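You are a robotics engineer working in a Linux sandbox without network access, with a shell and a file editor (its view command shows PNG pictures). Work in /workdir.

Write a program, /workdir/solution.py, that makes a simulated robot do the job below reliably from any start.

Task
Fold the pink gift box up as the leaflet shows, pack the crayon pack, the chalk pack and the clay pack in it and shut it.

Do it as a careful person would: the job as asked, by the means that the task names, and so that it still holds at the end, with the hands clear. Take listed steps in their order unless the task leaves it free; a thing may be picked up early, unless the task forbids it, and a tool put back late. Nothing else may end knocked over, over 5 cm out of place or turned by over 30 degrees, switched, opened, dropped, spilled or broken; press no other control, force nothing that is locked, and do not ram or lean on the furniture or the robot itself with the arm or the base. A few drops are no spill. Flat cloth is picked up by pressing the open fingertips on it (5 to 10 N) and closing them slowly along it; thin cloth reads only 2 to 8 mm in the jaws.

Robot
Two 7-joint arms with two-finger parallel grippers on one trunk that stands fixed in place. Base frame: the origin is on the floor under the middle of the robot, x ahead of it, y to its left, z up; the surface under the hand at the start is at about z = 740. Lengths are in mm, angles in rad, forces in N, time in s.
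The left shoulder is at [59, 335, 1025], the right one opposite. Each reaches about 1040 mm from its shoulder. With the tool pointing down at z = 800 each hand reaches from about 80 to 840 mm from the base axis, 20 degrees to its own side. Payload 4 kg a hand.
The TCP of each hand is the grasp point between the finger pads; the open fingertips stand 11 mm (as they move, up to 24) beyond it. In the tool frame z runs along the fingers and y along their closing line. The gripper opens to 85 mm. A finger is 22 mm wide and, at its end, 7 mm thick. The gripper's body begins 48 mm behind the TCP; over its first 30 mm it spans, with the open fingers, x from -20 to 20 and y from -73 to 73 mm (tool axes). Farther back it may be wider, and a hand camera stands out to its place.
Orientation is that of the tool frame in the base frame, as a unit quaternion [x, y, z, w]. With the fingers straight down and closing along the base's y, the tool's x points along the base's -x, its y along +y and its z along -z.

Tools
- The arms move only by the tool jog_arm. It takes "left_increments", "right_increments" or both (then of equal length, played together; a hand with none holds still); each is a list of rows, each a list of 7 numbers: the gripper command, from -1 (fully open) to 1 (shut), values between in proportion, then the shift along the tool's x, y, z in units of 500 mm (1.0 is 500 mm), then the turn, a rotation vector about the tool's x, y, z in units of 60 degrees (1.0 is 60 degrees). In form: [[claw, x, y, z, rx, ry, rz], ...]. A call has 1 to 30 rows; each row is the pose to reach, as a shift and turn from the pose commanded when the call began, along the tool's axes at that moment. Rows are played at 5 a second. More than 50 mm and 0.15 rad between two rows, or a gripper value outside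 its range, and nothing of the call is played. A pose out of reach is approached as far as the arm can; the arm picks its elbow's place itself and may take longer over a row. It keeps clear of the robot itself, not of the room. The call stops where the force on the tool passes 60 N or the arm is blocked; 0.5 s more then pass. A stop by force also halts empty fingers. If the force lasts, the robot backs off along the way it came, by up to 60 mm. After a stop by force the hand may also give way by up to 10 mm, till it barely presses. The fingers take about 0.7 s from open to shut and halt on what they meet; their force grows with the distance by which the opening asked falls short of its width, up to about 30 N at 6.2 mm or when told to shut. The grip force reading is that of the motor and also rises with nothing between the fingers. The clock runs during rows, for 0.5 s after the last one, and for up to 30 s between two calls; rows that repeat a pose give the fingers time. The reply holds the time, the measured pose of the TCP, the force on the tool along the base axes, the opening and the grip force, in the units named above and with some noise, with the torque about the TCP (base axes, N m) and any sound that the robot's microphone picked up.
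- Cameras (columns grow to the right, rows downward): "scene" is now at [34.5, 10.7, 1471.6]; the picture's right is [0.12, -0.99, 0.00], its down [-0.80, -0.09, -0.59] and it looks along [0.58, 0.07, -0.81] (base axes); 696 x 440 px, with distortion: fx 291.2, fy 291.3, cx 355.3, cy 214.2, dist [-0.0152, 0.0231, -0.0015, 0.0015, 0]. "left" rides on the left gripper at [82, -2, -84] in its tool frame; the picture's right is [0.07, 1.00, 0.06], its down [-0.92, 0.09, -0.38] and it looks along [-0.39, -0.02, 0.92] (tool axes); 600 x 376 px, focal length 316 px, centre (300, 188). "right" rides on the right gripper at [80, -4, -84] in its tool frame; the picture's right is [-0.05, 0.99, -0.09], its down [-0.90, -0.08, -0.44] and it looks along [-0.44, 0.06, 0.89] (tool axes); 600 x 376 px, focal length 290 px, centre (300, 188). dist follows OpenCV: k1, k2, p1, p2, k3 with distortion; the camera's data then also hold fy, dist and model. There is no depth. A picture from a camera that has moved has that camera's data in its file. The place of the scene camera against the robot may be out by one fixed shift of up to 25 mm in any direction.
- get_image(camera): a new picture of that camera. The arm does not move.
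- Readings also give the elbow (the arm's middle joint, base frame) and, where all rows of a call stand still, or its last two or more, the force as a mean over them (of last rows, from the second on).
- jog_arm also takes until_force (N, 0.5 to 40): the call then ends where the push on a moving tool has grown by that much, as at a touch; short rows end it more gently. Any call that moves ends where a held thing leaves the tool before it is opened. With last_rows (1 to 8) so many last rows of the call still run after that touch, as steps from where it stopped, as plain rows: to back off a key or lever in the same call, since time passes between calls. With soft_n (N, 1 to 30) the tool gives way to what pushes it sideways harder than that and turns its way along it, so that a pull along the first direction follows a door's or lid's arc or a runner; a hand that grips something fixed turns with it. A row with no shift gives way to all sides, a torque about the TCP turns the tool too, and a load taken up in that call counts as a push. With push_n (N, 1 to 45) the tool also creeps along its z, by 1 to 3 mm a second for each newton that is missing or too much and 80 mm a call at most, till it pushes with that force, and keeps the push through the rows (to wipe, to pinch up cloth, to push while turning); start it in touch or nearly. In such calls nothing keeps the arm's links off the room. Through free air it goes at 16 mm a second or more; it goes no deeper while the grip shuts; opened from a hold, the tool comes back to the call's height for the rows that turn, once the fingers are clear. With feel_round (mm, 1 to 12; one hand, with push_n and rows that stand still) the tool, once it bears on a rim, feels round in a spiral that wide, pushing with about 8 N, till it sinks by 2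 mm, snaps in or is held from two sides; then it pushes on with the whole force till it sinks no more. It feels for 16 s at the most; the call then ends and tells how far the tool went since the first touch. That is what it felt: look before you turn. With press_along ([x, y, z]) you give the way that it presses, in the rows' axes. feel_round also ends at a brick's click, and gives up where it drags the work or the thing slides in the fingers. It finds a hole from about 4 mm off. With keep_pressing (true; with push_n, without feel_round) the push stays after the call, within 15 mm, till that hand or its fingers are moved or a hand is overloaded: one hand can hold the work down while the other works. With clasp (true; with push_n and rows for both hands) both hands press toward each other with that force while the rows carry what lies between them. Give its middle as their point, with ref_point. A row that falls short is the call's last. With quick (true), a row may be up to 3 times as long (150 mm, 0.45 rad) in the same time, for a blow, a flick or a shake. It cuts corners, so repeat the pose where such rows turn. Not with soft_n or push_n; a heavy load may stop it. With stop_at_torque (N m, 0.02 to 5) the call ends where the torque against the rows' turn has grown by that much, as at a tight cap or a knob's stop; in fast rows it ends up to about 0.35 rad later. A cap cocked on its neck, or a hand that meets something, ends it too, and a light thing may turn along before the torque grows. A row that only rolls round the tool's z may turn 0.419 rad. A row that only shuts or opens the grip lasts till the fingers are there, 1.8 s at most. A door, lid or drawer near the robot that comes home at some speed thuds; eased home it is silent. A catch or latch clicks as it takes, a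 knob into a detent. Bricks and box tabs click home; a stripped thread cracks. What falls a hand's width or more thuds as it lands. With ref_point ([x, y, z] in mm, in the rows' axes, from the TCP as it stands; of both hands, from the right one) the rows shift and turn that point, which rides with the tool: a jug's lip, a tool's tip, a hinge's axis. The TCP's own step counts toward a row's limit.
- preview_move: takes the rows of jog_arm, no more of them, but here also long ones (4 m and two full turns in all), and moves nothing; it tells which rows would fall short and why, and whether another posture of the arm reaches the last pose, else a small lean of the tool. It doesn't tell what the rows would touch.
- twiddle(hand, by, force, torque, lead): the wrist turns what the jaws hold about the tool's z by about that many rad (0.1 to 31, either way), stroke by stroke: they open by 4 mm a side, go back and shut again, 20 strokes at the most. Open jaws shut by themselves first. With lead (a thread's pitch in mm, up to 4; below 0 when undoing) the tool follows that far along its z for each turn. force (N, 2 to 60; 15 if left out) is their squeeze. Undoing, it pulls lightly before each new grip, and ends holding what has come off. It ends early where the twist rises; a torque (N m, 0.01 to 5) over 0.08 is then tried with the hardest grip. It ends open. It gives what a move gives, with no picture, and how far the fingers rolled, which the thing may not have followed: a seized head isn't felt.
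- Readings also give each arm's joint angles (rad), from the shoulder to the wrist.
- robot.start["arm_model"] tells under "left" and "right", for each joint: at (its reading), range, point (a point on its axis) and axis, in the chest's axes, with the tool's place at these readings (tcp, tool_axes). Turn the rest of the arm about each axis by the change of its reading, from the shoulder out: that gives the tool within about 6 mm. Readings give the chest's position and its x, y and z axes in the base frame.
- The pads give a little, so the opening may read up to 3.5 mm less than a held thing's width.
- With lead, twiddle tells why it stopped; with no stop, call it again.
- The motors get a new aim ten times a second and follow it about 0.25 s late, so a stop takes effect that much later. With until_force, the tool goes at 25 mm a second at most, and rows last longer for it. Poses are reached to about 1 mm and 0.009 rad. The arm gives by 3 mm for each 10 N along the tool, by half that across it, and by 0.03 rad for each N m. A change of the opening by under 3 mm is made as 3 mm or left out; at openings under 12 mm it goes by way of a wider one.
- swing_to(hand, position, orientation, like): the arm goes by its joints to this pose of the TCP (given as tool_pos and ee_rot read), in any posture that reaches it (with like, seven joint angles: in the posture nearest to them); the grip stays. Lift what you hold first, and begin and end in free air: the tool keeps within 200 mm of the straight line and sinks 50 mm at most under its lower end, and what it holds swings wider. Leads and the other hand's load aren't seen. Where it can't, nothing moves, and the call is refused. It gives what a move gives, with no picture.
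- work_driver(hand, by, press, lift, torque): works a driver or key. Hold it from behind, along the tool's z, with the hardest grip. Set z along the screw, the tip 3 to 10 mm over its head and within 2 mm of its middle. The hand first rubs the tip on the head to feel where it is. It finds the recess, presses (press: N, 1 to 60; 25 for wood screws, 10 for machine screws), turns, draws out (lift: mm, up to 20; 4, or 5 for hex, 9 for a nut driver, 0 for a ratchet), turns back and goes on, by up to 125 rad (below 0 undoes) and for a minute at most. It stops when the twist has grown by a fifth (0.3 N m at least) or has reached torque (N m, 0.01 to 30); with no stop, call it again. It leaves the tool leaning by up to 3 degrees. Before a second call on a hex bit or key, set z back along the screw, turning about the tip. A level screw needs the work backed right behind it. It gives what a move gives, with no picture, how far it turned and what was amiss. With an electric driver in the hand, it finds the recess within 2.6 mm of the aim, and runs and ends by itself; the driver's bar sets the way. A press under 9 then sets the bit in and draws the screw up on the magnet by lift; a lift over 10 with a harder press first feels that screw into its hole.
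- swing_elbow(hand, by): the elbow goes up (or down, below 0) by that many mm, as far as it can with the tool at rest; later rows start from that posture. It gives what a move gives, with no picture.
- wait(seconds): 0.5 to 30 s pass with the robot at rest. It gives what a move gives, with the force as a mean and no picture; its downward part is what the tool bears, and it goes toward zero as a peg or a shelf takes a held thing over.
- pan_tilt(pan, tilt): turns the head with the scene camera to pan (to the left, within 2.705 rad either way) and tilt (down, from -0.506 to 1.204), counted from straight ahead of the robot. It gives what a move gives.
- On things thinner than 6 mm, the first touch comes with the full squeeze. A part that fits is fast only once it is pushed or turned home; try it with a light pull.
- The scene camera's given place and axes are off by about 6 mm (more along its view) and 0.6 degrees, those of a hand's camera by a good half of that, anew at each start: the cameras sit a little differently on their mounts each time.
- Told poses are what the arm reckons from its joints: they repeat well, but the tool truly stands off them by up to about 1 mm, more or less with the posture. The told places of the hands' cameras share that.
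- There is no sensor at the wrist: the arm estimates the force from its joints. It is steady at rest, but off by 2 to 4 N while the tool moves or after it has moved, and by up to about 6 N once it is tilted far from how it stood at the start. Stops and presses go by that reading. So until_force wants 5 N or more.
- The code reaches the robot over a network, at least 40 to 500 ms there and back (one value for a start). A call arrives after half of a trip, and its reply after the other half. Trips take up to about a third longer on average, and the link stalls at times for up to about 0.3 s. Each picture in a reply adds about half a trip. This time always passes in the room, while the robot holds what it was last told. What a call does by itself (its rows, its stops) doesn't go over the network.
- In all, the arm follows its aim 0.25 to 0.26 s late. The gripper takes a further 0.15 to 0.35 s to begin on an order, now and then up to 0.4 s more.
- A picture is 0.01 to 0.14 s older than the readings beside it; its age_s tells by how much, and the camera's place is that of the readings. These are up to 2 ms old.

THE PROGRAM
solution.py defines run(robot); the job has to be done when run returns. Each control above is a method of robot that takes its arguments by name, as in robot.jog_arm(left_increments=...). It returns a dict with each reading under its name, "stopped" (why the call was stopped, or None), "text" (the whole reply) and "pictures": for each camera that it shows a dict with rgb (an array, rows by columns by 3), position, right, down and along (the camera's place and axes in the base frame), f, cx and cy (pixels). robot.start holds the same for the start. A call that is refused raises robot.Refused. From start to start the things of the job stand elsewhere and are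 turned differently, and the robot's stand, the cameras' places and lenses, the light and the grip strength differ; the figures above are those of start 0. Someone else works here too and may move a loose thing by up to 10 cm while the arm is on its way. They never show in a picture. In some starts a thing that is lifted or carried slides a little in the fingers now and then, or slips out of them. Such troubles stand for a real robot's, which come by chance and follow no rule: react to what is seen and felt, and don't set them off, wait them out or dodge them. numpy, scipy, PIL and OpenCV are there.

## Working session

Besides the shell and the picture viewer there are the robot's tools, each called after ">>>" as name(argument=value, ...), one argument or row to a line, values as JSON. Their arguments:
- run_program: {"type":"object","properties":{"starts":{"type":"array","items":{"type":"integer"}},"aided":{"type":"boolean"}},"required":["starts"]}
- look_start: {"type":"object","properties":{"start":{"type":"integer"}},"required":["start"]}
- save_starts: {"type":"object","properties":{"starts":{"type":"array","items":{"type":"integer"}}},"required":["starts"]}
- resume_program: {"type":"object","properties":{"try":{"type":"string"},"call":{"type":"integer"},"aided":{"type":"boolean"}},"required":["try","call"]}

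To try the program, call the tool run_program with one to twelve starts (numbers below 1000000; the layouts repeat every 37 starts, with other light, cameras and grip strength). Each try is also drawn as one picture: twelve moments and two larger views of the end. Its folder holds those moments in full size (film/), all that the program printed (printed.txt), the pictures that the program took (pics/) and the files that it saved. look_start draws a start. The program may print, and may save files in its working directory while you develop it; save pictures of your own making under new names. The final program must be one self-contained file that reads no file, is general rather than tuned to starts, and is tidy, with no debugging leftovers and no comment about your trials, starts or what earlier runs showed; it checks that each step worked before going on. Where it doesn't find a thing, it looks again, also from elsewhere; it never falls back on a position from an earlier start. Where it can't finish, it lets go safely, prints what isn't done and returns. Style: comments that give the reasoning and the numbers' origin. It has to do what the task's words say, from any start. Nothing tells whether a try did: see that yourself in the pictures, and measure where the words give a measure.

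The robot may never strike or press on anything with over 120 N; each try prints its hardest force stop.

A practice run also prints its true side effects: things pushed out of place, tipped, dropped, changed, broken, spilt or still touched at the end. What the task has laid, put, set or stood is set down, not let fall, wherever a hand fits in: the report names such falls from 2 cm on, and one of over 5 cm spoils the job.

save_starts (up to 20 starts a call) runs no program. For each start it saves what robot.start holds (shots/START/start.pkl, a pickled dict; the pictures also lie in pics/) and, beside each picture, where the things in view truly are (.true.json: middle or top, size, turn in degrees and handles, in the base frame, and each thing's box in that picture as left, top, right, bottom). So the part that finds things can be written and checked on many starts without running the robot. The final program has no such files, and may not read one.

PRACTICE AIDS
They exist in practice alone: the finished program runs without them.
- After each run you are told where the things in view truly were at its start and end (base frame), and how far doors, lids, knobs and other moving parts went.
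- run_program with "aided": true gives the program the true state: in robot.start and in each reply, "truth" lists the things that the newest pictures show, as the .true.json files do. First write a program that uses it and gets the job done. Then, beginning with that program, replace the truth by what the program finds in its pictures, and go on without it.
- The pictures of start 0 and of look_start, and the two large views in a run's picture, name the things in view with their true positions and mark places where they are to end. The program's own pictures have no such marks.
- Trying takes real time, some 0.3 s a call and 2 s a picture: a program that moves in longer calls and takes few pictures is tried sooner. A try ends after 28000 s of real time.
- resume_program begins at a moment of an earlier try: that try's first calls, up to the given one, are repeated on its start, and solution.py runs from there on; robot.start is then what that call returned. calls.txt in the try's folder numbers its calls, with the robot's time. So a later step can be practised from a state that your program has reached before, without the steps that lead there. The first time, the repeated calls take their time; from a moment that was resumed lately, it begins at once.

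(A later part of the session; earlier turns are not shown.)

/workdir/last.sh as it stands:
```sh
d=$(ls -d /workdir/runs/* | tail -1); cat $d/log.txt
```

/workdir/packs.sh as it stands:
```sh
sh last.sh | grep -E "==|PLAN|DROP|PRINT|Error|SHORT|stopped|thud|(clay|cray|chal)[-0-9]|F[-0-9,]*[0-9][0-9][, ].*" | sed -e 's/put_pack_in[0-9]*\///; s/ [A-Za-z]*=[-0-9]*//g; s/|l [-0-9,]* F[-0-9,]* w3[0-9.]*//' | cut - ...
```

```bash
cd /workdir; sh packs.sh | head -70
```

```text
== 11 put_pack_in -1 call 168
169 442s leave_box441/_m858 box0,-2,1 y0 t0  |r 0,-231,111 w85.2 
  PLAN crayon [ -16. -352.   22.] [-35.  -6.   0.] 47.6
177 452s bring_pack546/_m858 cray-8,-341,16y-33t0 |r 3,-349,26 F-1,-1,6 w0.0 
DROPPED -110
  PLAN crayon [   2. -151.   15.] [ -2.  -6. -10.] 43.6
194 476s press/_m858 cray3,-151,10y1t180 |r 15,-144,20 w0.0 
201 487s bring_pack560/_m857 cray-4,-39,13y4t0 |r 3,-77,87 w44.0 
DROPPED -78
  PLAN crayon [ 17. -34.   9.] [  0. -16.   0.] 44.8
  PLAN crayon [ 16. -37.   9.] [  0. -16.   0.] 49.4
219 509s bring_pack541/_m858 cray-1,-2,13y6t0 |r 31,2,25 F-1,-4,8 w0.0 
  PLAN crayon [ 4. -1. 14.] [ 2. -6.  0.] 48.5
236 528s bring_pack553/_m858 clay1,49,18y1t10 |r 3,5,22 F-1,3,10 w63.2 
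237 530s bring_pack556/_m858 clay1,57,14y2t0  |r 4,-1,9 w46.0 stopped in row 4 (right hand): the held thing left the tool; the com
238 530s bring_pack556/_m858 cray-2,-1,14y5t0  |r 3,-1,10 w46.0 
240 534s bring_pack560/_m858 cray-2,-27,88y-0t0 |r 4,-27,84 w46.0 
241 536s _m858 cray-1,-26,16y-1t7 |r 4,-27,12 w46.0 
242 539s _m858 cray-2,-27,13y-1t0 |r 4,-27,47 w52.4 
244 544s push_pack_a570/_m858 cray-1,-51,13y-1t0 |r 5,-12,40 w0.0 
== 12 put_pack_in 0 call 246
  PLAN chalk [ -62. -392.   15.] [-39.  -6.   0.] 41.2
261 572s bring_pack560/_m857 chal-0,-52,33y-2t0 |r 4,-56,84 w36.0 
DROPPED -55
  PLAN chalk [ 17. -50.  16.] [ -4. -16.  20.] 46.8
268 581s press/_m858 chal-1,-64,33y-5t0 |r 26,-64,48 w0.0 
269 583s press/_m858 |r 26,-63,46 F-3,-5,19 w0.0 
270 585s bring_pack541/_m858 chal-3,-27,33y-7t20 |r 24,-21,43 F-1,3,14 w0.0 LIMr[4] 
271 586s bring_pack548/_m858 chal-2,-31,33y-7t0 |r 25,-25,55 w0.0 LIMr[4] 
  SHORT right 59.2 0.01 [ 1.06  1.47 -0.1   0.03  0.51  1.84  2.02]
  PLAN chalk [ 10. -30.  23.] [-10.  -6.   0.] 43.6
281 603s press/_m858  |r 21,-33,43 w0.0 stopped in row 3 (right hand): the held thing left the tool; the commanded pose is now the
282 604s press/_m858 cray-0,-50,16y-2t7 chal-3,-28,33y-9t7  |r 22,-28,44 F-3,-1,19 w0.0 
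283 605s bring_pack548/_m858 cray-0,-51,13y-2t0 chal-2,-32,33y-9t0 |r 10,-29,124 w80.4 
289 613s bring_pack560/_m858 chal-5,2,86y-0t0 |r 4,2,84 w39.6 
290 615s _m858 chal-5,3,27y-0t0 |r 4,2,25 w39.6 
291 617s _m858 chal-4,3,14y-0t0 |r 5,3,61 w46.0 
== 13 draw_packs_together call 293
299 626s draw_packs_620/_m858 clay2,56,16y2t4 |r 12,40,25 F-1,3,3 w0.0 
300 627s draw_packs_621/_m858 clay2,56,14y2t0 |r 12,38,77 w0.0 
304 633s draw_packs_620/_m858 cray1,-42,13y1t0 |r 12,-36,23 F-1,-4,6 w0.0 
```

```bash
cd /workdir && ls && wc -l src/*.py && cat build.py && cat sum.sh last.sh packs.sh && cat dev/ed.py
```

```text
build.py
dev
last.sh
mk.sh
packs.sh
pics
runs
shots
solution.py
src
start0
sum.sh
v
  118 src/a_base.py
  247 src/b_arms.py
  416 src/c_vision.py
   89 src/d_paths.py
  729 src/e_job.py
 1599 total
# python3 build.py            -> final solution.py
# python3 build.py dev [first last [run]] [stub]  -> with logging wrapper (resume from run's state<first>.pkl)
import sys,glob,pickle,base64,zlib
a=sys.argv[1:]; fs=sorted(glob.glob('/workdir/src/*.py')); src=''.join(open(f).read() for f in fs)
if a:
    extra=[x for x in a[1:] if x.endswith('.py')]; a=[x for x in a if x not in extra]
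    first,last=(int(a[1]),int(a[2])) if len(a)>2 else (0,99); st=''; n=0
    if first:
        d=sorted(glob.glob(f'/workdir/runs/{a[3]}*'))[0]; n,s=pickle.load(open(f'{d}/state{first}.pkl','rb')); st=base64.b64encode(zlib.compress(pickle.dumps(s))).decode(); print('resume',d.split('/')[-1],'call',n)
    line0=''.join(open(f).read() for f in fs[:-1]).count('\n')
    src+=f"\nFIRST,LAST,CALL0,LINE0={first},{last},{n},{line0}\nSTATE='{st}'\n"+open('/workdir/dev/wrap.py').read()+''.join(open('/workdir/dev/'+x).read() for x in extra)
compile(src,'solution.py','exec'); open('/workdir/solution.py','w').write(src)
for d in /workdir/runs/$1*; do echo "#### $(basename $d) $(grep -c . $d/log.txt) lines"; awk '/^==/{s=$2" "$3} /PRINT|SHORT|LIM|Error|thud|crack/{print "  ["s"]",substr($0,1,170)}' $d/log.txt | head -${2:-8}; done
d=$(ls -d /workdir/runs/* | tail -1); cat $d/log.txt
sh last.sh | grep -E "==|PLAN|DROP|PRINT|Error|SHORT|stopped|thud|(clay|cray|chal)[-0-9]|F[-0-9,]*[0-9][0-9][, ].*" | sed -e 's/put_pack_in[0-9]*\///; s/ [A-Za-z]*=[-0-9]*//g; s/|l [-0-9,]* F[-0-9,]* w3[0-9.]*//' | cut -c1-130
def sub(p,*pairs):
    s=open(p).read()
    for a,b in pairs:
        assert s.count(a)==1,(a,s.count(a)); s=s.replace(a,b)
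    open(p,'w').write(s)
def between(p,a,b,new):
    s=open(p).read(); i=s.index(a); j=s.index(b,i) if b else len(s); open(p,'w').write(s[:i]+new+s[j:])
A,B,C,D,E=('/workdir/src/'+n+'.py' for n in('a_base','b_arms','c_vision','d_paths','e_job'))
```

```bash
cd /workdir && cat src/e_job.py
```

```text
# ---------------------------------------------------------------- the job

class Job:
    def __init__(self, robot):
        self.robot = robot
        self.hands = Hands(robot)
        self.box = self.map = None
        self.holds = {}                 # how each hand holds the box, if it does
        self.curled = set()             # the sides whose flap has been rolled but has sprung open
        self.packs = {}                 # where each loose pack was last seen
        self.packed = {}                # the packs in the box, by side
        self.tallest = 0                # of the packs in the box
        self.mounts = {side: np.zeros(6) for side in SIDES}
        self.grey = None                # the table's colour in the right hand's camera
        self.scene_shift = np.zeros(3)
        self.table = 740.0              # as the task tells it, until it is touched

    # -------- moving, in the box frame

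    def aim(self, side):
        return self.box.pose_from_base(self.hands.aim[side])

    def tip(self, side):
        pose = self.box.pose_from_base(self.hands.pose(side))
        return drawn_back(pose, -tip_length(pose.opening)).tcp

    def drive(self, side, path, step=40):
        self.hands.move({side: [self.box.pose_to_base(pose) for pose in path]}, step)

    def press(self, side, pose, force):
        if not self.hands.press({side: self.box.pose_to_base(pose)}, force):
            raise Trouble("there is nothing to press on")

    def swing(self, side, *poses, **care):
        """Go to whichever of these poses in the base frame the arm reaches best."""
        ways = [way for pose in poses for way in either_way_round(self.hands.aim[side], pose)]
        self.hands.move({side: ways[self.hands.easiest(side, ways, **care)]})

    def step_aside(self, side):
        try:
            self.hands.unwind(side, aside(side))
        except self.robot.Refused:
            self.swing(side, aside(side))

    def approach(self, side, path):
        """Go to the start of a path by way of home, where the hand has room to spin."""
        a, b = (home(side, 180 + twist_between(home(side), pose), pose.opening) for pose in (self.aim(side), path[0]))
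        ways = [[a, *way] for way in either_way_round(a, b)]
        choice = self.hands.easiest(side, [[self.box.pose_to_base(pose) for pose in way + path] for way in ways])
        self.drive(side, ways[choice] + path[:1])
        self.hands.take_up_slack(side)

    # -------- holding the box

    def hold(self, side, how):
        """Take hold of the box with this hand, and only then let go with the other one."""
        loose, believed = not self.holds, self.box
        if self.holds.get(side) != how:
            self.let_go(side)
            how(side)
            self.holds[side] = how
        self.let_go(-side)
        if loose:
            self.look(-side, anew=True)
            if np.linalg.norm(self.box.place - believed.place) > 6:
                raise Trouble("the box was moved before it was held")

    def let_go(self, side):
        if self.holds.pop(side, None):
            self.hands.let_go(side)

    def grip(self, side, pose, layers, down, what):
        """Shut the jaws on card that should lie between them, and bear down on it a little."""
        self.drive(side, [pose, *jaws(pose, 0), shifted(pose, -down * UP)._replace(opening=0)])
        if abs(self.hands.opening(side) - layers * CARD) > 2:
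            raise Trouble(f"the {what} is not between the jaws")

    def by_back_wall(self, side):
        pose = hand_at((95, 0, CARD), 17, side * 25, 90, spot=(TIP, side * FINGER, 0))
        self.approach(side, [shifted(pose, 60 * UP)])
        self.press(side, pose, 28)

    def by_side_flap(self, side):
        """Under two spread fingertips the box can neither slide nor turn."""
        pose = hand_at((0, side * 170, CARD), 0, side * 25, 90, 80, (0, side * FINGER, 0))
        self.approach(side, [shifted(pose, 90 * UP)])
        self.press(side, pose, 40)

    def by_front_wall(self, side):
        """Held at 87 degrees: a side wall only rolls over the ears of walls at 82..91."""
        pose = hand_at((-57.8, side * 40, 25), -3, side * 35, 90, 30)
        self.approach(side, [drawn_back(pose, 110), pose])
        self.grip(side, pose, 1, 5, "front wall")

    def by_side_wall(self, side):
        pose = hand_at((-10, side * 90, 35), -6, opening=26)
        self.approach(side, [shifted(pose, 40 * UP)])
        self.grip(side, pose, 3, 3, "rolled side wall")

    def by_rim(self, side):
        """Pressed down by the outer edge of a side wall, clear of the lid."""
        pose = hand_at((-22, side * 95, RIM + 1), 0, side * 25, 90, 36, (0, -3 * side, 0))
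        self.approach(side, [shifted(pose, (0, side * 20, 30))])
        self.press(side, pose, 20)

    def by_tuck(self, side):
        pose = on_tuck(side, opening=60)
        self.approach(side, [drawn_back(pose, 70), pose])
        self.drive(side, [pose])
        self.grip(side, on_tuck(side, opening=30), 1, 3, "tuck flap")

    # -------- looking

    def picture(self, camera):
        return self.robot.get_image(camera=camera)["pictures"][camera]

    def hand_view(self, side):
        return View(self.picture(NAME[side]), self.mounts[side])

    def scene_view(self, pan):
        self.robot.pan_tilt(pan=pan, tilt=1.0)
        self.hands.wait(0.5)
        view = View(self.picture("scene"))
        view.place += self.scene_shift
        return view

    def look(self, side, anew=False):
        """Measure the box's place by the panels whose folds are certain. A box that has
        been loose must be found anew, by the other hand if need be."""
        for side in (side, -side):
            if side in self.holds:
                continue
            self.approach(side, [home(side)])
            view, folds = self.hand_view(side), self.box.folds
            firm = [name for name in (*product(("outer", "top"), SIDES), ("inner", side)) if name[1] not in self.curled]
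            if ("inner", LEFT) in folds:
                firm += ["front", "back", *(name for name in family("lid") if abs(folds.get(name, 0)) < 5)]
            box = locate(view, self.box, firm) or anew and locate(view, search(view, self.box), firm)
            if box or not anew:
                self.box = box or self.box
                return view
        raise Trouble("the box does not look as it should")

    def check(self, side, wanted, given=()):
        """Look whether creases stand within {name: (least, most)}, parents first. given
        holds the folds that are hidden if all is well."""
        self.box = self.box.folded({name: np.mean(limits) for name, limits in wanted.items()
                                    if not limits[0] <= self.box.folds.get(name, 0) <= limits[1]})
        view = self.look(side)
        for name in wanted:
            self.box = self.box.folded({name: fold_angle(view, self.box.folded(dict(given)), name)})
        for name, (least, most) in wanted.items():
            if not least <= self.box.folds[name] <= most:
                raise Trouble(f"a crease stands at {self.box.folds[name]} degrees instead of {least}..{most}")

    # -------- the flat blank

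    def find_blank_by_head(self):
        for pan in (0.1, 0.7, -0.5):
            view = self.scene_view(pan)
            blank = find_blank(view, (500, 100, self.table), 500)
            if blank:
                return view, blank
        raise Trouble("the flat box is nowhere to be seen")

    def find_blank_by_hand(self):
        """From where the left hand is, else from over the place where the head sees it."""
        blank = find_blank(self.hand_view(LEFT), self.box.place, 200)
        if not blank:
            self.box = Box(self.find_blank_by_head()[1].place, 0)
            self.approach(LEFT, [home(LEFT, 90)])
            blank = find_blank(self.hand_view(LEFT), self.box.place, 200)
        if not blank:
            raise Trouble("the hand camera does not see the flat box")
        return blank

    def drag(self, blank, goal):
        """Slide the blank under two fingertips, whose pads grip it better than the table does."""
        turned = wrap(goal.yaw - blank.yaw)
        start, end = Box(blank.to_base((20, 0, 0)), -turned / 2), Box(goal.to_base((20, 0, 0)), turned / 2)
        self.box, touch = start, {}
        for side in SIDES:
            # Near its shoulder a hand leans away, so that the elbow need not fold up fully.
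            point = (0, side * 105, CARD)
            distance = np.linalg.norm((start.to_base(point) - self.hands.model[side].points[1])[:2])
            back = np.interp(distance, (270, 400, 600, 750), (28, 0, 0, -15))
            spot = (np.sign(back) * TIP, side * FINGER, 0)
            touch[side] = start.pose_to_base(hand_at(point, back, side * 25, 90, spot=spot))
        self.hands.move({s: [shifted(touch[s], up * UP) for up in (150, 20)] for s in SIDES})
        if not self.hands.press(touch, 12):
            raise Trouble("the fingers do not meet the table")
        self.table += np.mean([self.hands.pose(s).tcp[2] - touch[s].tcp[2] for s in SIDES]) + 0.8     # the pads give
        pressed = {s: self.aim(s) for s in SIDES}
        shift = (end.place - start.place)[:2]
        self.hands.move({s: [start.moved(*t * shift, t * turned).pose_to_base(pressed[s]) for t in sweep(0, 1, 0.1)]
                         for s in SIDES}, step=8)
        self.box = Box((*goal.place[:2], self.table), 0)
        self.hands.move({s: [shifted(self.hands.aim[s], 40 * UP), self.box.pose_to_base(home(s, 90))] for s in SIDES})

    def lay_out(self):
        """Bring the blank to where both arms reach all of it, and measure it there."""
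        for side in sorted(SIDES, key=lambda s: -s * self.hands.aim[s].tcp[1]):     # the outer hand first
            self.step_aside(side)
        view, seen = self.find_blank_by_head()
        self.box = seen
        blank = self.find_blank_by_hand()
        if np.linalg.norm(blank.place - seen.place) < 45:       # more is no camera error
            self.scene_shift = blank.place - seen.place
            view.place += self.scene_shift
        self.note_packs(view, PACKS)
        self.map = TableMap(view, Box(seen.place + self.scene_shift, seen.yaw), self.packs.values())
        goal = self.map.work_place()
        for patience in range(10):
            move = np.r_[(goal.place - blank.place)[:2], wrap(goal.yaw - blank.yaw)]
            if patience and np.linalg.norm(move[:2]) < 6 + 2 * patience and abs(move[2]) < 3 + patience / 2:
                self.measure(blank)
                return self.hold(LEFT, self.by_back_wall)
            # The card lags behind the fingers, which give way and creep on it. Over 50
            # degrees at a time would bring one hand in front of the other.
            move = self.map.first_leg(blank, move) * (1.1, 1.1, 1.3)
            move[:2] *= 1 + 6 / (np.linalg.norm(move[:2]) + 2)
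            self.drag(blank, blank.moved(*move * min(1, 50 / (abs(move[2]) + 1))))
            blank = self.find_blank_by_hand()
        raise Trouble("the flat box does not come to its work place")

    def measure(self, blank):
        pictures = []
        for spin in (0, 90, 180):
            self.hands.move({s: [blank.pose_to_base(home(s, spin))] for s in SIDES})
            pictures += [(s, self.picture(NAME[s])) for s in SIDES]
        result = calibrate(blank, pictures)
        if not result:
            raise Trouble("the pictures of the flat box do not agree")
        self.box, self.mounts = result
        self.grey = grey_of(View(pictures[-1][1]))

    # -------- front and back wall

    def raise_blank(self):
        """With the back wall held down, stand floor and front wall up and grip the wall.

        Flat card cannot be pinched, so the pad of one open finger is pushed 9 mm into its
        front edge (8 N) and lifts it by friction. The crease then keeps it some 25 mm off
        the table, and the finger goes in again, well under the edge, to raise it fully.
        """
        edge, v = 2 * FLOOR_U + 57.6, -25       # v is beside the thumb notch

        def pad(point, back, left=0, under=0, opening=60):
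            return hand_at(point, back, left, 90, opening, (-opening / 2, 0, under))

        def lifting(angle, radius=edge - 9):
            return pad(on_raised_blank(angle, radius, v) - np.interp(angle, (0, 8), (4, 0.5)) * UP, -8)

        def raising(angle, opening=60):
            return pad(on_raised_blank(angle, edge - 9, v), np.interp(angle, (50, 82), (-15, -8)),
                       np.interp(angle, (20, 75), (0, -45)), 20, opening)

        path = [pad((-125, v, 120), -8), pad((-122, v, 10), -8)]
        self.approach(RIGHT, path)
        self.drive(RIGHT, path)
        self.drive(RIGHT, [pad((-122, v, -2.5), -8), lifting(0)], step=4)
        self.drive(RIGHT, [lifting(angle) for angle in sweep(0, 40, 2.5)])
        self.drive(RIGHT, [lifting(32, edge - 7), lifting(24, edge - 5), lifting(18, edge - 3), lifting(16, edge + 12),
                           pad((-125, v, 30), -15), pad((-125, v, 4), -15), pad((-99, v, 4), -15)], step=9)
        self.drive(RIGHT, [raising(angle) for angle in sweep(8, 82, 3)])
        hold = on_raised_blank(82, 2 * FLOOR_U + 30, v)
        self.drive(RIGHT, [pad(hold, -8, -45, 0, opening) for opening in (60, 52, 44, 36, 28, 18, 10, 0, 0, 0, 0)])
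        if abs(self.hands.opening(RIGHT) - CARD) > 2:
            raise Trouble("the front wall did not come up")
        self.holds[RIGHT] = self.raise_blank

    def fold_front_wall(self):
        def holding(floor, wall, down):
            """The floor raised about the back crease; wall is the grip's angle to the table."""
            point = on_raised_blank(floor, 2 * FLOOR_U, -25) + (-30 * cos(wall), 0, 30 * sin(wall) - down)
            return hand_at(point, wall - 90, -45, 90)

        self.hold(LEFT, self.by_back_wall)
        self.raise_blank()
        del self.holds[LEFT]        # it has to leave sideways, from behind the raised floor
        self.drive(LEFT, [shifted(self.aim(LEFT), (5, 0, 30)), hand_at((95, 185, 132), 5, 0, 90), home(LEFT, 90)])
        # Laying the floor down again under an upright grip folds the front wall, and
        # leaves the back wall and the lid half raised.
        self.drive(RIGHT, [holding(floor, 84, 6) for floor in sweep(82, 103)])
        self.hands.wait(SETTLE / 2)
        self.drive(RIGHT, [holding(floor, 84, min(3, floor / 25)) for floor in sweep(103, 0)])
        # At 139 degrees the wall's ears lie on the side flaps.
        self.drive(RIGHT, [holding(0, wall, 6) for wall in sweep(84, 139)])
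        self.hands.wait(SETTLE)
        self.drive(RIGHT, [holding(0, wall, 4) for wall in sweep(139, 84)])
        if abs(self.hands.opening(RIGHT) - CARD) > 2:
            raise Trouble("the front wall slipped out of the jaws")
        self.box = self.box.folded({"front": 80, "back": 42})

    def fold_back_wall(self):
        """Reach under the lid's wing, then slide down to the wall and push it far over.
< truncated lines 299-461 >
...name])

    def room_beside(self, name):
        """How far the other loose packs are from where the fingers take this one, to its
        left and to its right."""
        room = np.full(2, 60.0)
        if name not in self.packs:
            return 0 * room
        pack = self.packs[name]
        fingers = Box(pack.centre, pack.yaw).to_base([[(u, s * pack.width / 2, 0) for u in (-FINGER, 0, FINGER)]
                                                      for s in SIDES])
        for other in self.packs.values():
            if other.name != name:
                inside = Box(other.centre, other.yaw).from_base(fingers)[..., :2]
                beyond = (abs(inside) - (other.length / 2, other.width / 2)).clip(0)
                room = np.minimum(room, np.linalg.norm(beyond, axis=-1).min(1))
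        return room

    def plan_pick(self, pack, slot):
        """Choose the end of the pack that faces the lid, the hand's lean and the way over.

        Over the box the hand has to lean 6 degrees away from the lid, and more where the arm
        is at full stretch. A sideways lean gives a poorer grip, so it is the last resort.
        """
        way = [(4, -215, 52), (4, -160, 85), (4, slot, 85)]
        if self.near_box(pack.centre):
            way = way[-1:]
        elif self.box.from_base(pack.centre)[0] > FLOOR_U:
            way.insert(0, (FLOOR_U, -250, 52))      # round the open lid
        plans, handicaps = [], []
        for left, back, yaw in product((0, -10, 10, 20), (-6, -16, -25), wrap(pack.yaw + 30, 180) + np.array([-30, 150])):
            above, pick, lifted = (Box(pack.centre, yaw).pose_to_base(hand_at(up * UP, back, left, opening=opening))
                                   for up, opening in ((100, 80), (0, pack.width + 12), (way[0][2] - 10, pack.width)))
            over = [self.box.pose_to_base(hand_at(point, back, opening=pack.width)) for point in way]
            for there, carry in product(either_way_round(self.hands.aim[RIGHT], above), either_way_round(lifted, over[0])):
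                plans.append((yaw, back, left, there, pick, [lifted, *carry, *over[1:]]))
                handicaps.append(abs(left) / 5 - back / 100)
        paths = [[*there, pick, *carry] for *_, there, pick, carry in plans]
        return plans[self.hands.easiest(RIGHT, paths, handicaps, self.obstacles())]

    def bring_pack(self, name, slot):
        """Pick a pack up and hold it over its slot. Gives its height and the hand's lean,
        or None if it was moved in the meantime or has slipped out."""
        self.packs[name] = self.look_for_pack(name)
        yaw, back, left, there, _, carry = self.plan_pick(self.packs[name], slot)

        def still_there(w, most):
            """Look from above, for a pack whose middle is w over the table."""
            view, before = self.hand_view(RIGHT), self.packs[name].centre[:2]
            seen = {n: find_pack(view, n, (*before, self.table + w), 140, 0.5 if n == name else 0.25, self.grey)
                    for n in self.packs}        # the others count only if they are in full view
            self.packs.update({n: pack for n, pack in seen.items() if pack})
            now = seen[name]
            return now and np.linalg.norm(now.centre[:2] - before) < most and abs(wrap(now.yaw - yaw, 180)) < 15

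        def at(w, opening, spot=(0, 0, 0)):
            frame = Box((*self.packs[name].centre[:2], self.table), yaw + wrap(self.packs[name].yaw - yaw, 180))
            return frame.pose_to_base(hand_at(w * UP, back, left, 180, opening, spot))

        self.hands.move({RIGHT: there})
        self.hands.take_up_slack(RIGHT)
        usual = PACKS[name][0][2]
        if not still_there(BOARD + usual / 2, 25):
            return None
        room, across = self.room_beside(name), turn(UP, self.packs[name].yaw)[:, 1]
        if self.packs[name].width < 31:
            # It stands on its side. Push it over, above the height of those that lie flat.
            way, high = across * (1 if room[0] > room[1] else -1), at(BOARD + 28, 0)
            self.hands.move({RIGHT: [shifted(high, ahead * way + up * UP) for ahead, up in (
                (-40, 60), (-40, 0), (10, 0), (10, 60))]}, step=8)
            return None
        # A touch gives the pack's top, and with that its place free of parallax.
        touch = at(BOARD + usual + 2, 0, (-FINGER, np.sign(left) * TIP, 0))
        touched = self.hands.press({RIGHT: touch}, 9)
        top = BOARD + usual + 2 + self.hands.pose(RIGHT).tcp[2] - touch.tcp[2]
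        height = top - BOARD * (top > usual + BOARD / 2)
        touched = touched and height > usual - 6
        if touched and self.near_box(touch.tcp) and touches(at(top - GRIP_DEPTH, 56), self.obstacles()):
            # It has fallen too near a side wall for the open jaws, so draw it off the wall.
            v = self.tip(RIGHT)[1]
            self.drive(RIGHT, [shifted(self.aim(RIGHT), (0, -40 * np.sign(v if abs(v) < EAR_V else 1), 0))], step=5)
        elif touched and min(room) < BACKING + 9:
            # A finger would come down on its neighbour, so draw it away from that.
            most = BACKING + 16 - min(room)
            away = across * np.clip((room[0] - room[1]) / 2, -most, most)
            self.hands.move({RIGHT: [shifted(self.hands.aim[RIGHT], away)] * 3}, step=4)
            self.packs[name] = self.packs[name]._replace(centre=self.packs[name].centre + away)
        self.hands.move({RIGHT: [shifted(self.hands.aim[RIGHT], 45 * UP), *[there[-1]] * 3]})
        if not touched or not still_there(top - height / 2, 8):
            return None
        pack = self.packs[name]
        self.hands.move({RIGHT: [at(top + 15, pack.width + 12)]})
        self.hands.move({RIGHT: [at(top - GRIP_DEPTH, pack.width + 12)]}, step=8)
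        # The cartons are light, so the jaws are only asked a few mm under their width.
        for asked in pack.width - np.array([3, 7, 11]):
            self.hands.move({RIGHT: jaws(at(top - GRIP_DEPTH, pack.width), asked)})
            width = self.hands.opening(RIGHT)
            if width > asked + 1.5:
                break
        self.hands.move({RIGHT: [pose._replace(opening=asked) for pose in carry]}, carrying=True)
        self.packs[name] = pack._replace(centre=np.r_[self.hands.pose(RIGHT).tcp[:2], pack.centre[2]], width=width)
        return (height, back) if self.hands.carries(RIGHT) else None

    def push_pack_aside(self, side, slot, width, back):
        """The open jaws are too wide to go near a side wall, so shut fingers push the pack
        there. It stops 5 mm short of where the lid's wing comes down. Gives its new v."""
        start = slot - side * (width / 2 + BACKING + 3)
        end = side * (LID_V - MID - 5 - width - BACKING)
        self.drive(RIGHT, jaws(hand_at((4, start, 45), back), 0, 5))
        self.drive(RIGHT, [hand_at((-6, v, w), back, spot=(-FINGER, 0, 0))
                           for v, w in ((start, 6), (end, 6), (end - side * 4, 6), (end - side * 4, 40))], step=7)
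        return end + side * (BACKING + width / 2)

    def check_packs(self, packs):
        self.drive(RIGHT, [over_box(-10)] * 4)
        view = self.hand_view(RIGHT)
        for pack in packs:
            u, v, w = self.box.from_base(pack.centre)
            if covered(view, self.box.to_base(Grid((u, v, 2 * w - CARD), 16, 1).points), self.grey) < 0.7:
                raise Trouble(f"the {pack.name} pack does not lie in its place")

    def put_pack_in(self, side):
        """The packs lie side by side, lengthwise to the lid: left, right, then the middle (0)."""
        self.hold(LEFT, self.by_rim)
        waiting = [name for name in PACKS if name not in (pack.name for pack in self.packed.values())]
        name = max(waiting, key=lambda n: min(*self.room_beside(n), 25) + max(self.room_beside(n)) / 5)
        slot = 27 * side or (self.packed[RIGHT].width - self.packed[LEFT].width) / 2
        for _ in range(5):
            self.leave_box()
            held = self.bring_pack(name, slot)
            if held:
                break
        else:
            raise Trouble(f"the {name} pack cannot be picked up")
        (height, back), pack = held, self.packs[name]
        # An inward lean keeps the gripper off the side wall. In the middle the fingers
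        # have to stay above the other two packs, some 12 mm short of the floor.
        w = CARD + (height - GRIP_DEPTH + pack.width / 2 * sin(8) if side else self.tallest - FINGER * sin(back)) + 0.5
        down = hand_at((4, slot, w), back, -8 * side, 180, pack.width)._replace(opening=self.hands.aim[RIGHT].opening)
        self.drive(RIGHT, [shifted(down, 50 * UP), down], step=10)
        self.drive(RIGHT, [*jaws(down, pack.width + 6), shifted(down, 35 * UP)._replace(opening=pack.width + 6)])
        if side:
            slot = self.push_pack_aside(side, slot, pack.width, back)
        self.packs[name] = pack._replace(centre=self.box.to_base((4, slot, CARD + height / 2)))
        self.check_packs([self.packs[name]])
        self.packed[side] = self.packs.pop(name)
        self.tallest = max(self.tallest, height)

    def draw_packs_together(self):
        """Slide the side packs under the fingertips up to the middle one, since a wing that
        leans inward would land on a pack that lies near the wall."""
        self.hold(LEFT, self.by_rim)
        middle = self.box.from_base(self.packed[0].centre)[1]
        for side in SIDES:
            _, v, w = self.box.from_base(self.packed[side].centre)
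            touch = hand_at((0, v - side * 12, 2 * w - CARD), -6, -10 * side, spot=(-FINGER, -side * TIP, 0))
            self.drive(RIGHT, [shifted(touch, 55 * UP)] * 4)
            self.press(RIGHT, touch, 7)
            goal = middle + side * (self.packed[0].width + self.packed[side].width) / 2
            self.drive(RIGHT, [shifted(self.aim(RIGHT), (0, goal - v, 0))] * 3, step=3)
            self.drive(RIGHT, [shifted(self.aim(RIGHT), 55 * UP)])
            self.packed[side] = self.packed[side]._replace(centre=self.box.to_base((4, goal, w)))
        self.check_packs(self.packed.values())
        self.leave_box()

    # -------- the lid

    def fold_wing(self, side):
        self.hold(-side, self.by_tuck)
        self.push_round(side, BACK, LID_V, 125, 0, 160)
        self.check(side, {("wing", side): (85, 115)})

    def fold_tuck(self):
        """Bent only so far, the tuck springs against the front wall and keeps the lid shut."""
        self.hold(RIGHT, self.by_tuck)
        self.by_rim(LEFT)
        self.holds[LEFT] = self.by_rim
        self.drive(RIGHT, [on_tuck(RIGHT, angle) for angle in sweep(0, 82)])
        self.hands.wait(SETTLE / 2)
        self.drive(RIGHT, [on_tuck(RIGHT, angle) for angle in sweep(82, 46)])
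        self.let_go(RIGHT)
        self.check(RIGHT, {"lid": (-15, 15), "tuck": (30, 75)})

    def lower_lid(self):
        """The rear finger brings the lid down while the front one tucks the flap in, past
        the front wall's top, which it meets at a lid angle of 65 degrees."""
        def lowering(lid):
            return on_lid(lid, 22 + lid / 4.5, 85, 0.45 * max(0, lid - 26))

        first = np.clip(self.box.folds["lid"] - 5, 0, 50)
        path = [shifted(lowering(first), (14, -30, 75)), shifted(lowering(first), (14, 0, 0)),
                *map(lowering, sweep(first, 54))]
        self.approach(RIGHT, path)
        free = self.hands.lift_force(RIGHT)
        self.box = self.box.folded({"lid": 54})
        self.drive(RIGHT, path)
        self.drive(RIGHT, [astride_lid(54, tuck) for tuck in (35, 35, 35, *sweep(35, 100))])
        for tuck in (111, 120, 129):
            self.drive(RIGHT, [astride_lid(lid, tuck) for lid in (52, 52, 52, 52, *sweep(52, 71, 2))])
            if self.hands.lift_force(RIGHT) - free < 10:        # a flap that lands on the wall gives 18 N
                return
        raise Trouble("the tuck flap does not go in behind the front wall")

    def shut_lid(self):
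        self.hold(LEFT, self.by_rim)
        if self.box.folds["lid"] > 15:
            self.check(RIGHT, {"lid": (-15, 96)}, given={"tuck": 90})
        self.lower_lid()
        self.drive(RIGHT, [on_lid(71, 34, 75)])
        self.drive(RIGHT, [on_lid(lid, 25, 75) for lid in sweep(71, 95, 3)])
        self.hands.wait(SETTLE)
        if self.tip(RIGHT)[2] > RIM + 4:
            raise Trouble("the lid does not go down")
        self.drive(RIGHT, [shifted(self.aim(RIGHT), 60 * UP)], step=20)
        self.check(RIGHT, {"lid": (86, 96)}, given={"tuck": 90})

    # -------- when a step fails, and at the end

    def clear_hands(self):
        """Set down what is carried, let go of the box and raise both hands."""
        if self.hands.carries(RIGHT):
            self.hands.lower(RIGHT, self.hands.pose(RIGHT).tcp[2] - self.table)
        for side in sorted(SIDES, key=self.holds.__contains__):
            self.hands.let_go(side)
            pose = self.hands.aim[side]
            self.hands.move({side: [shifted(pose, max(0, self.table + 200 - pose.tcp[2]) * UP)]})
        self.holds.clear()

    def attempt(self, step, *arguments):
        """Do a step. If it fails, clear the hands, look at the box and try it again."""
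        for tries in range(TRIES):
            try:
                if tries and step != self.lay_out:
                    self.approach(LEFT, [home(LEFT)])
                    self.look(RIGHT, anew=True)
                return step(*arguments)
            except Trouble as trouble:
                if tries == TRIES - 1:
                    raise
                print(f"Trying again: {trouble}.")
                self.clear_hands()


def run(robot):
    job = Job(robot)
    steps = [("lay the flat box out", job.lay_out),
             ("fold the front wall", job.fold_front_wall),
             ("fold the back wall", job.fold_back_wall),
             *((f"fold the {NAME[side]} {wall} ear", job.fold_ear, side, wall)
               for side in (RIGHT, LEFT) for wall in ("front", "back")),
             ("set the back wall upright", job.right_back_wall),
             *((f"roll the {NAME[side]} wall", job.roll_side, side) for side in SIDES),
             *((f"put the {count} pack in", job.put_pack_in, side)
               for count, side in (("first", LEFT), ("second", RIGHT), ("third", 0))),
             ("draw the packs together", job.draw_packs_together),
             *((f"fold the {NAME[side]} wing", job.fold_wing, side) for side in SIDES),
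             ("fold the tuck flap", job.fold_tuck),
             ("shut the lid", job.shut_lid)]
    try:
        while steps:
            job.attempt(*steps[0][1:])
            steps.pop(0)
        print("The box is folded, packed and shut.")
    except (Trouble, robot.Refused) as trouble:
        print(f"Stopped: {trouble}. Not done: {', '.join(step[0] for step in steps)}.")
    try:
        job.clear_hands()
    except (Trouble, robot.Refused) as trouble:
        print(f"The hands are not clear: {trouble}.")
```

```bash
cd /workdir && sed -n 296,464p src/e_job.py
```

```text
    def fold_back_wall(self):
        """Reach under the lid's wing, then slide down to the wall and push it far over.

        From 139 degrees on its ears bend on the side flaps. They spring back from a push
        of 22 N, which gives the 145 degrees that the wall needs, but not from much more.
        """
        def pushing(angle, down=0):
            pose = behind_back_wall(RIGHT, angle, np.interp(angle, (85, 105), (120, 48)),
                                    np.interp(angle, (80, 98), (105, 77)), np.interp(angle, (50, 90, 105), (0, 12, 0)))
            return shifted(pose, -down * UP)

        path = [shifted(pushing(22), (0, -75, 10)), shifted(pushing(22), (6, 0, -10)),
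                *map(pushing, [*sweep(22, 80), *sweep(80, 105, 2.5), *sweep(105, 145)]), pushing(152, 4), pushing(155, 9)]
        self.hold(LEFT, self.by_side_flap)
        self.check(RIGHT, {"back": (26, 96), "front": (65, 100)})
        self.approach(RIGHT, path)
        self.drive(RIGHT, path, step=20)
        self.hands.wait(SETTLE)
        self.drive(RIGHT, [*(behind_back_wall(RIGHT, angle, 48, 77) for angle in sweep(152, 90, 8)),
                           *(shifted(behind_back_wall(RIGHT, 90, 48, v), (25, 0, 10)) for v in (77, 190))])
        self.check(RIGHT, {"back": (80, 96)})

    # -------- ears and side walls

    def push_round(self, side, *where):
        there, back = ear_push(side, *where)
        self.approach(side, there)
        self.drive(side, there)
        self.hands.wait(SETTLE)
        self.drive(side, back)

    def fold_ear(self, side, wall):
        self.hold(-side, self.by_side_flap if side == RIGHT else self.by_front_wall)
        if wall == "front":
            self.push_round(side, FRONT, EAR_V, 15, 0, 163)
        else:
            self.push_round(side, BACK, EAR_V, 15, -25, 164)        # these ears start bent back
        self.check(side, {wall: (65, 100), (wall + " ear", side): (80, 115)})

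    def right_back_wall(self):
        """The pushes on its ears have drawn the wall outward, and it stays where it is put."""
        path = [behind_back_wall(LEFT, angle, 120, v)
                for angle, v in ((70, 155), (70, 105), (96, 105), (75, 105), (75, 155))]
        self.hold(RIGHT, self.by_front_wall)
        self.approach(LEFT, path)
        self.drive(LEFT, path, step=12)
        self.check(LEFT, {"back": (82, 94)})

    def raise_flat_flap(self, side):
        """The other hand tips the box so that the fingers get under the side flap. They stand
        it up and open, and the inner one bends it over the ears."""
        def under(point, out, opening=0, depth=18):
            """The back of the inner finger at a point, depth mm from its tip."""
            return hand_at(point, -6, side * out, 180, opening, (0, -side * (opening / 2 + BACKING), depth))

        def tipped(angle):
            roll, pivot = turn((1, 0, 0), side * angle), np.array([0, -side * (120 if side == LEFT else 105), MID])
            return Pose(pivot + roll @ (holder.tcp - pivot), roll @ holder.axes, 0)

        holder, below = self.aim(-side), under(on_flap(side, 20, FLAP), 40)
        path = [shifted(below, (0, side * 32, up)) for up in (40, 0)]
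        self.approach(side, path + [astride_side_wall(side, 95, 7)])
        self.drive(side, path)
        self.drive(-side, [tipped(angle) for angle in sweep(0, 13, 2)])
        self.drive(side, [below], step=10)
        self.drive(-side, [tipped(angle) for angle in sweep(13, 0, 2)])
        self.drive(side, [*(under(on_flap(side, angle, FLAP), 40) for angle in sweep(20, 50)),
                          *(under(on_flap(side, angle, 107), np.interp(angle, (50, 90), (40, 25)), depth=6)
                            for angle in sweep(50, 90))])
        self.drive(side, [under((0, side * 94, 107 - opening / 6), 25, opening, 6)
                          for opening in (8, 16, 24, 32, 42, 42)])
        self.drive(side, [astride_side_wall(side, v, w, 25, pad=-1)
                          for v, w in ((90, 96), (80, 91), (70, 85), (60, 75), (58, 61))], step=7)

    def raise_curled_flap(self, side):
        """Its inner wall already stands off the table, so the open jaws sweep it up."""
        path = [astride_side_wall(side, v, w, out, pad=-1) for v, w, out in (
            (195, 120, 40), (195, 58, 40), (150, 58, 40), (120, 66, 40), (96, 73, 40), (75, 72, 40), (58, 61, 25))]
        self.approach(side, path)
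        self.drive(side, path, step=7)

    def roll_side(self, side):
        """Roll the side flap over the ears from inside open jaws, pinch it flat and press it home."""
        def pinching(w, opening, rows=3):
            """Open, the outer pad stays just outside the wall; shut, the jaws are centred on it."""
            return [astride_side_wall(side, 95.5 if opening else EAR_V, w, 0, opening)] * rows

        def over(w):
            return astride_side_wall(side, EAR_V, w, 0, 0)

        self.hold(-side, self.by_front_wall if side == LEFT else self.by_side_wall)
        if side not in self.curled:
            self.raise_flat_flap(side)
        else:
            if side == LEFT:
                self.right_back_wall()
            self.raise_curled_flap(side)
        self.drive(side, [astride_side_wall(side, 96, w, out) for w, out in ((36, 18), (30, 10), (26, 0), (7, 0))], step=5)
        self.hands.wait(SETTLE)
        # Pinched low down, the tabs slide over the floor to their slots; higher up they jam.
        # The jaws bear down as they let go, so that the inner pad drags the tabs in.
        clicks = self.hands.clicks
        self.drive(side, [pose for opening in (36, 30, 24, 18, 12.2) for pose in pinching(7, opening)])
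        self.drive(side, pinching(7, 0) + pinching(-1, 0, 1), step=5)
        layers = self.hands.opening(side) / CARD
        self.drive(side, pinching(0, 12.2) + pinching(2, 16) + jaws(over(7), 24, 3))
        self.drive(side, jaws(over(75), 24, 1) + jaws(over(75), 0))
        if layers > 1.6:
            self.curled.add(side)
        if abs(layers - 3.1) > 0.6:
            raise Trouble("the side flap did not roll over the ears")
        self.press(side, over(RIM + 1), 28)
        if self.tip(side)[2] > RIM + 2.5:
            raise Trouble("the tabs do not go into their slots")
        self.drive(side, [over(75)])
        rolled = {(name, side): 90 for name in ("outer", "top", "inner", "front ear", "back ear")}
        if self.hands.clicks == clicks and fold_angle(self.look(side), self.box.folded(rolled), ("outer", side)) < 80:
            raise Trouble("the side wall has sprung open again")
        self.curled.remove(side)
        self.box = self.box.folded({"front": 89, "back": 89, **rolled})
        self.look(side)

    # -------- the packs

    def note_packs(self, view, names):
        for name in names:
            pack = find_pack(view, name, (550, -50, self.table + BOARD + 10), 550, 0.8, grey_of(view))
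            if pack:
                self.packs[name] = pack

    def obstacles(self):
        """Points on the box's edges and in the tall things that stand round it."""
        edges = [self.box.on_face(name, along_outline(PANELS[name].outline, 8)[0], UP) for name in PANELS]
        tall = self.map.grid.points[::2, ::2][self.map.tall[::2, ::2]]
        return np.vstack([self.box.to_base(np.vstack(edges)), tall + 70 * UP, tall + 130 * UP])

    def near_box(self, point):
        u, v, _ = self.box.from_base(point)
        return abs(u) < FLOOR_U and v > -200

    def leave_box(self):
        """Raise the right hand and, if it is near the box, take it out to the side."""
        _, v, w = self.tip(RIGHT)
        raised = shifted(self.aim(RIGHT), max(0, 110 - w) * UP)
        self.drive(RIGHT, [raised, shifted(raised, (0, (-230 - v) * self.near_box(self.hands.aim[RIGHT].tcp), 0))])

    def look_for_pack(self, name):
        """With the hand where it was last seen; if it is gone, ask the head camera."""
        for pan in (0, -0.6, 0.5, None):
            if name in self.packs:
                centre = self.packs[name].centre
                if self.near_box(centre):
                    self.swing(RIGHT, self.box.pose_to_base(over_box(-230)), obstacles=self.obstacles())
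                    self.drive(RIGHT, [over_box(min(self.box.from_base(centre)[1], 0))])
                else:
                    self.swing(RIGHT, *(hand_at(centre + 150 * UP, back, 0, 120, 85) for back in (0, -20, -35)),
                               obstacles=self.obstacles())
                pack = find_pack(self.hand_view(RIGHT), name, centre, 200, 0.5, self.grey)
                if pack:
                    return pack
            if pan is None:
                raise Trouble(f"the {name} pack is nowhere to be seen")
            self.leave_box()
            self.step_aside(RIGHT)
            self.note_packs(self.scene_view(pan), [name])

    def room_beside(self, name):
        """How far the other loose packs are from where the fingers take this one, to its
```

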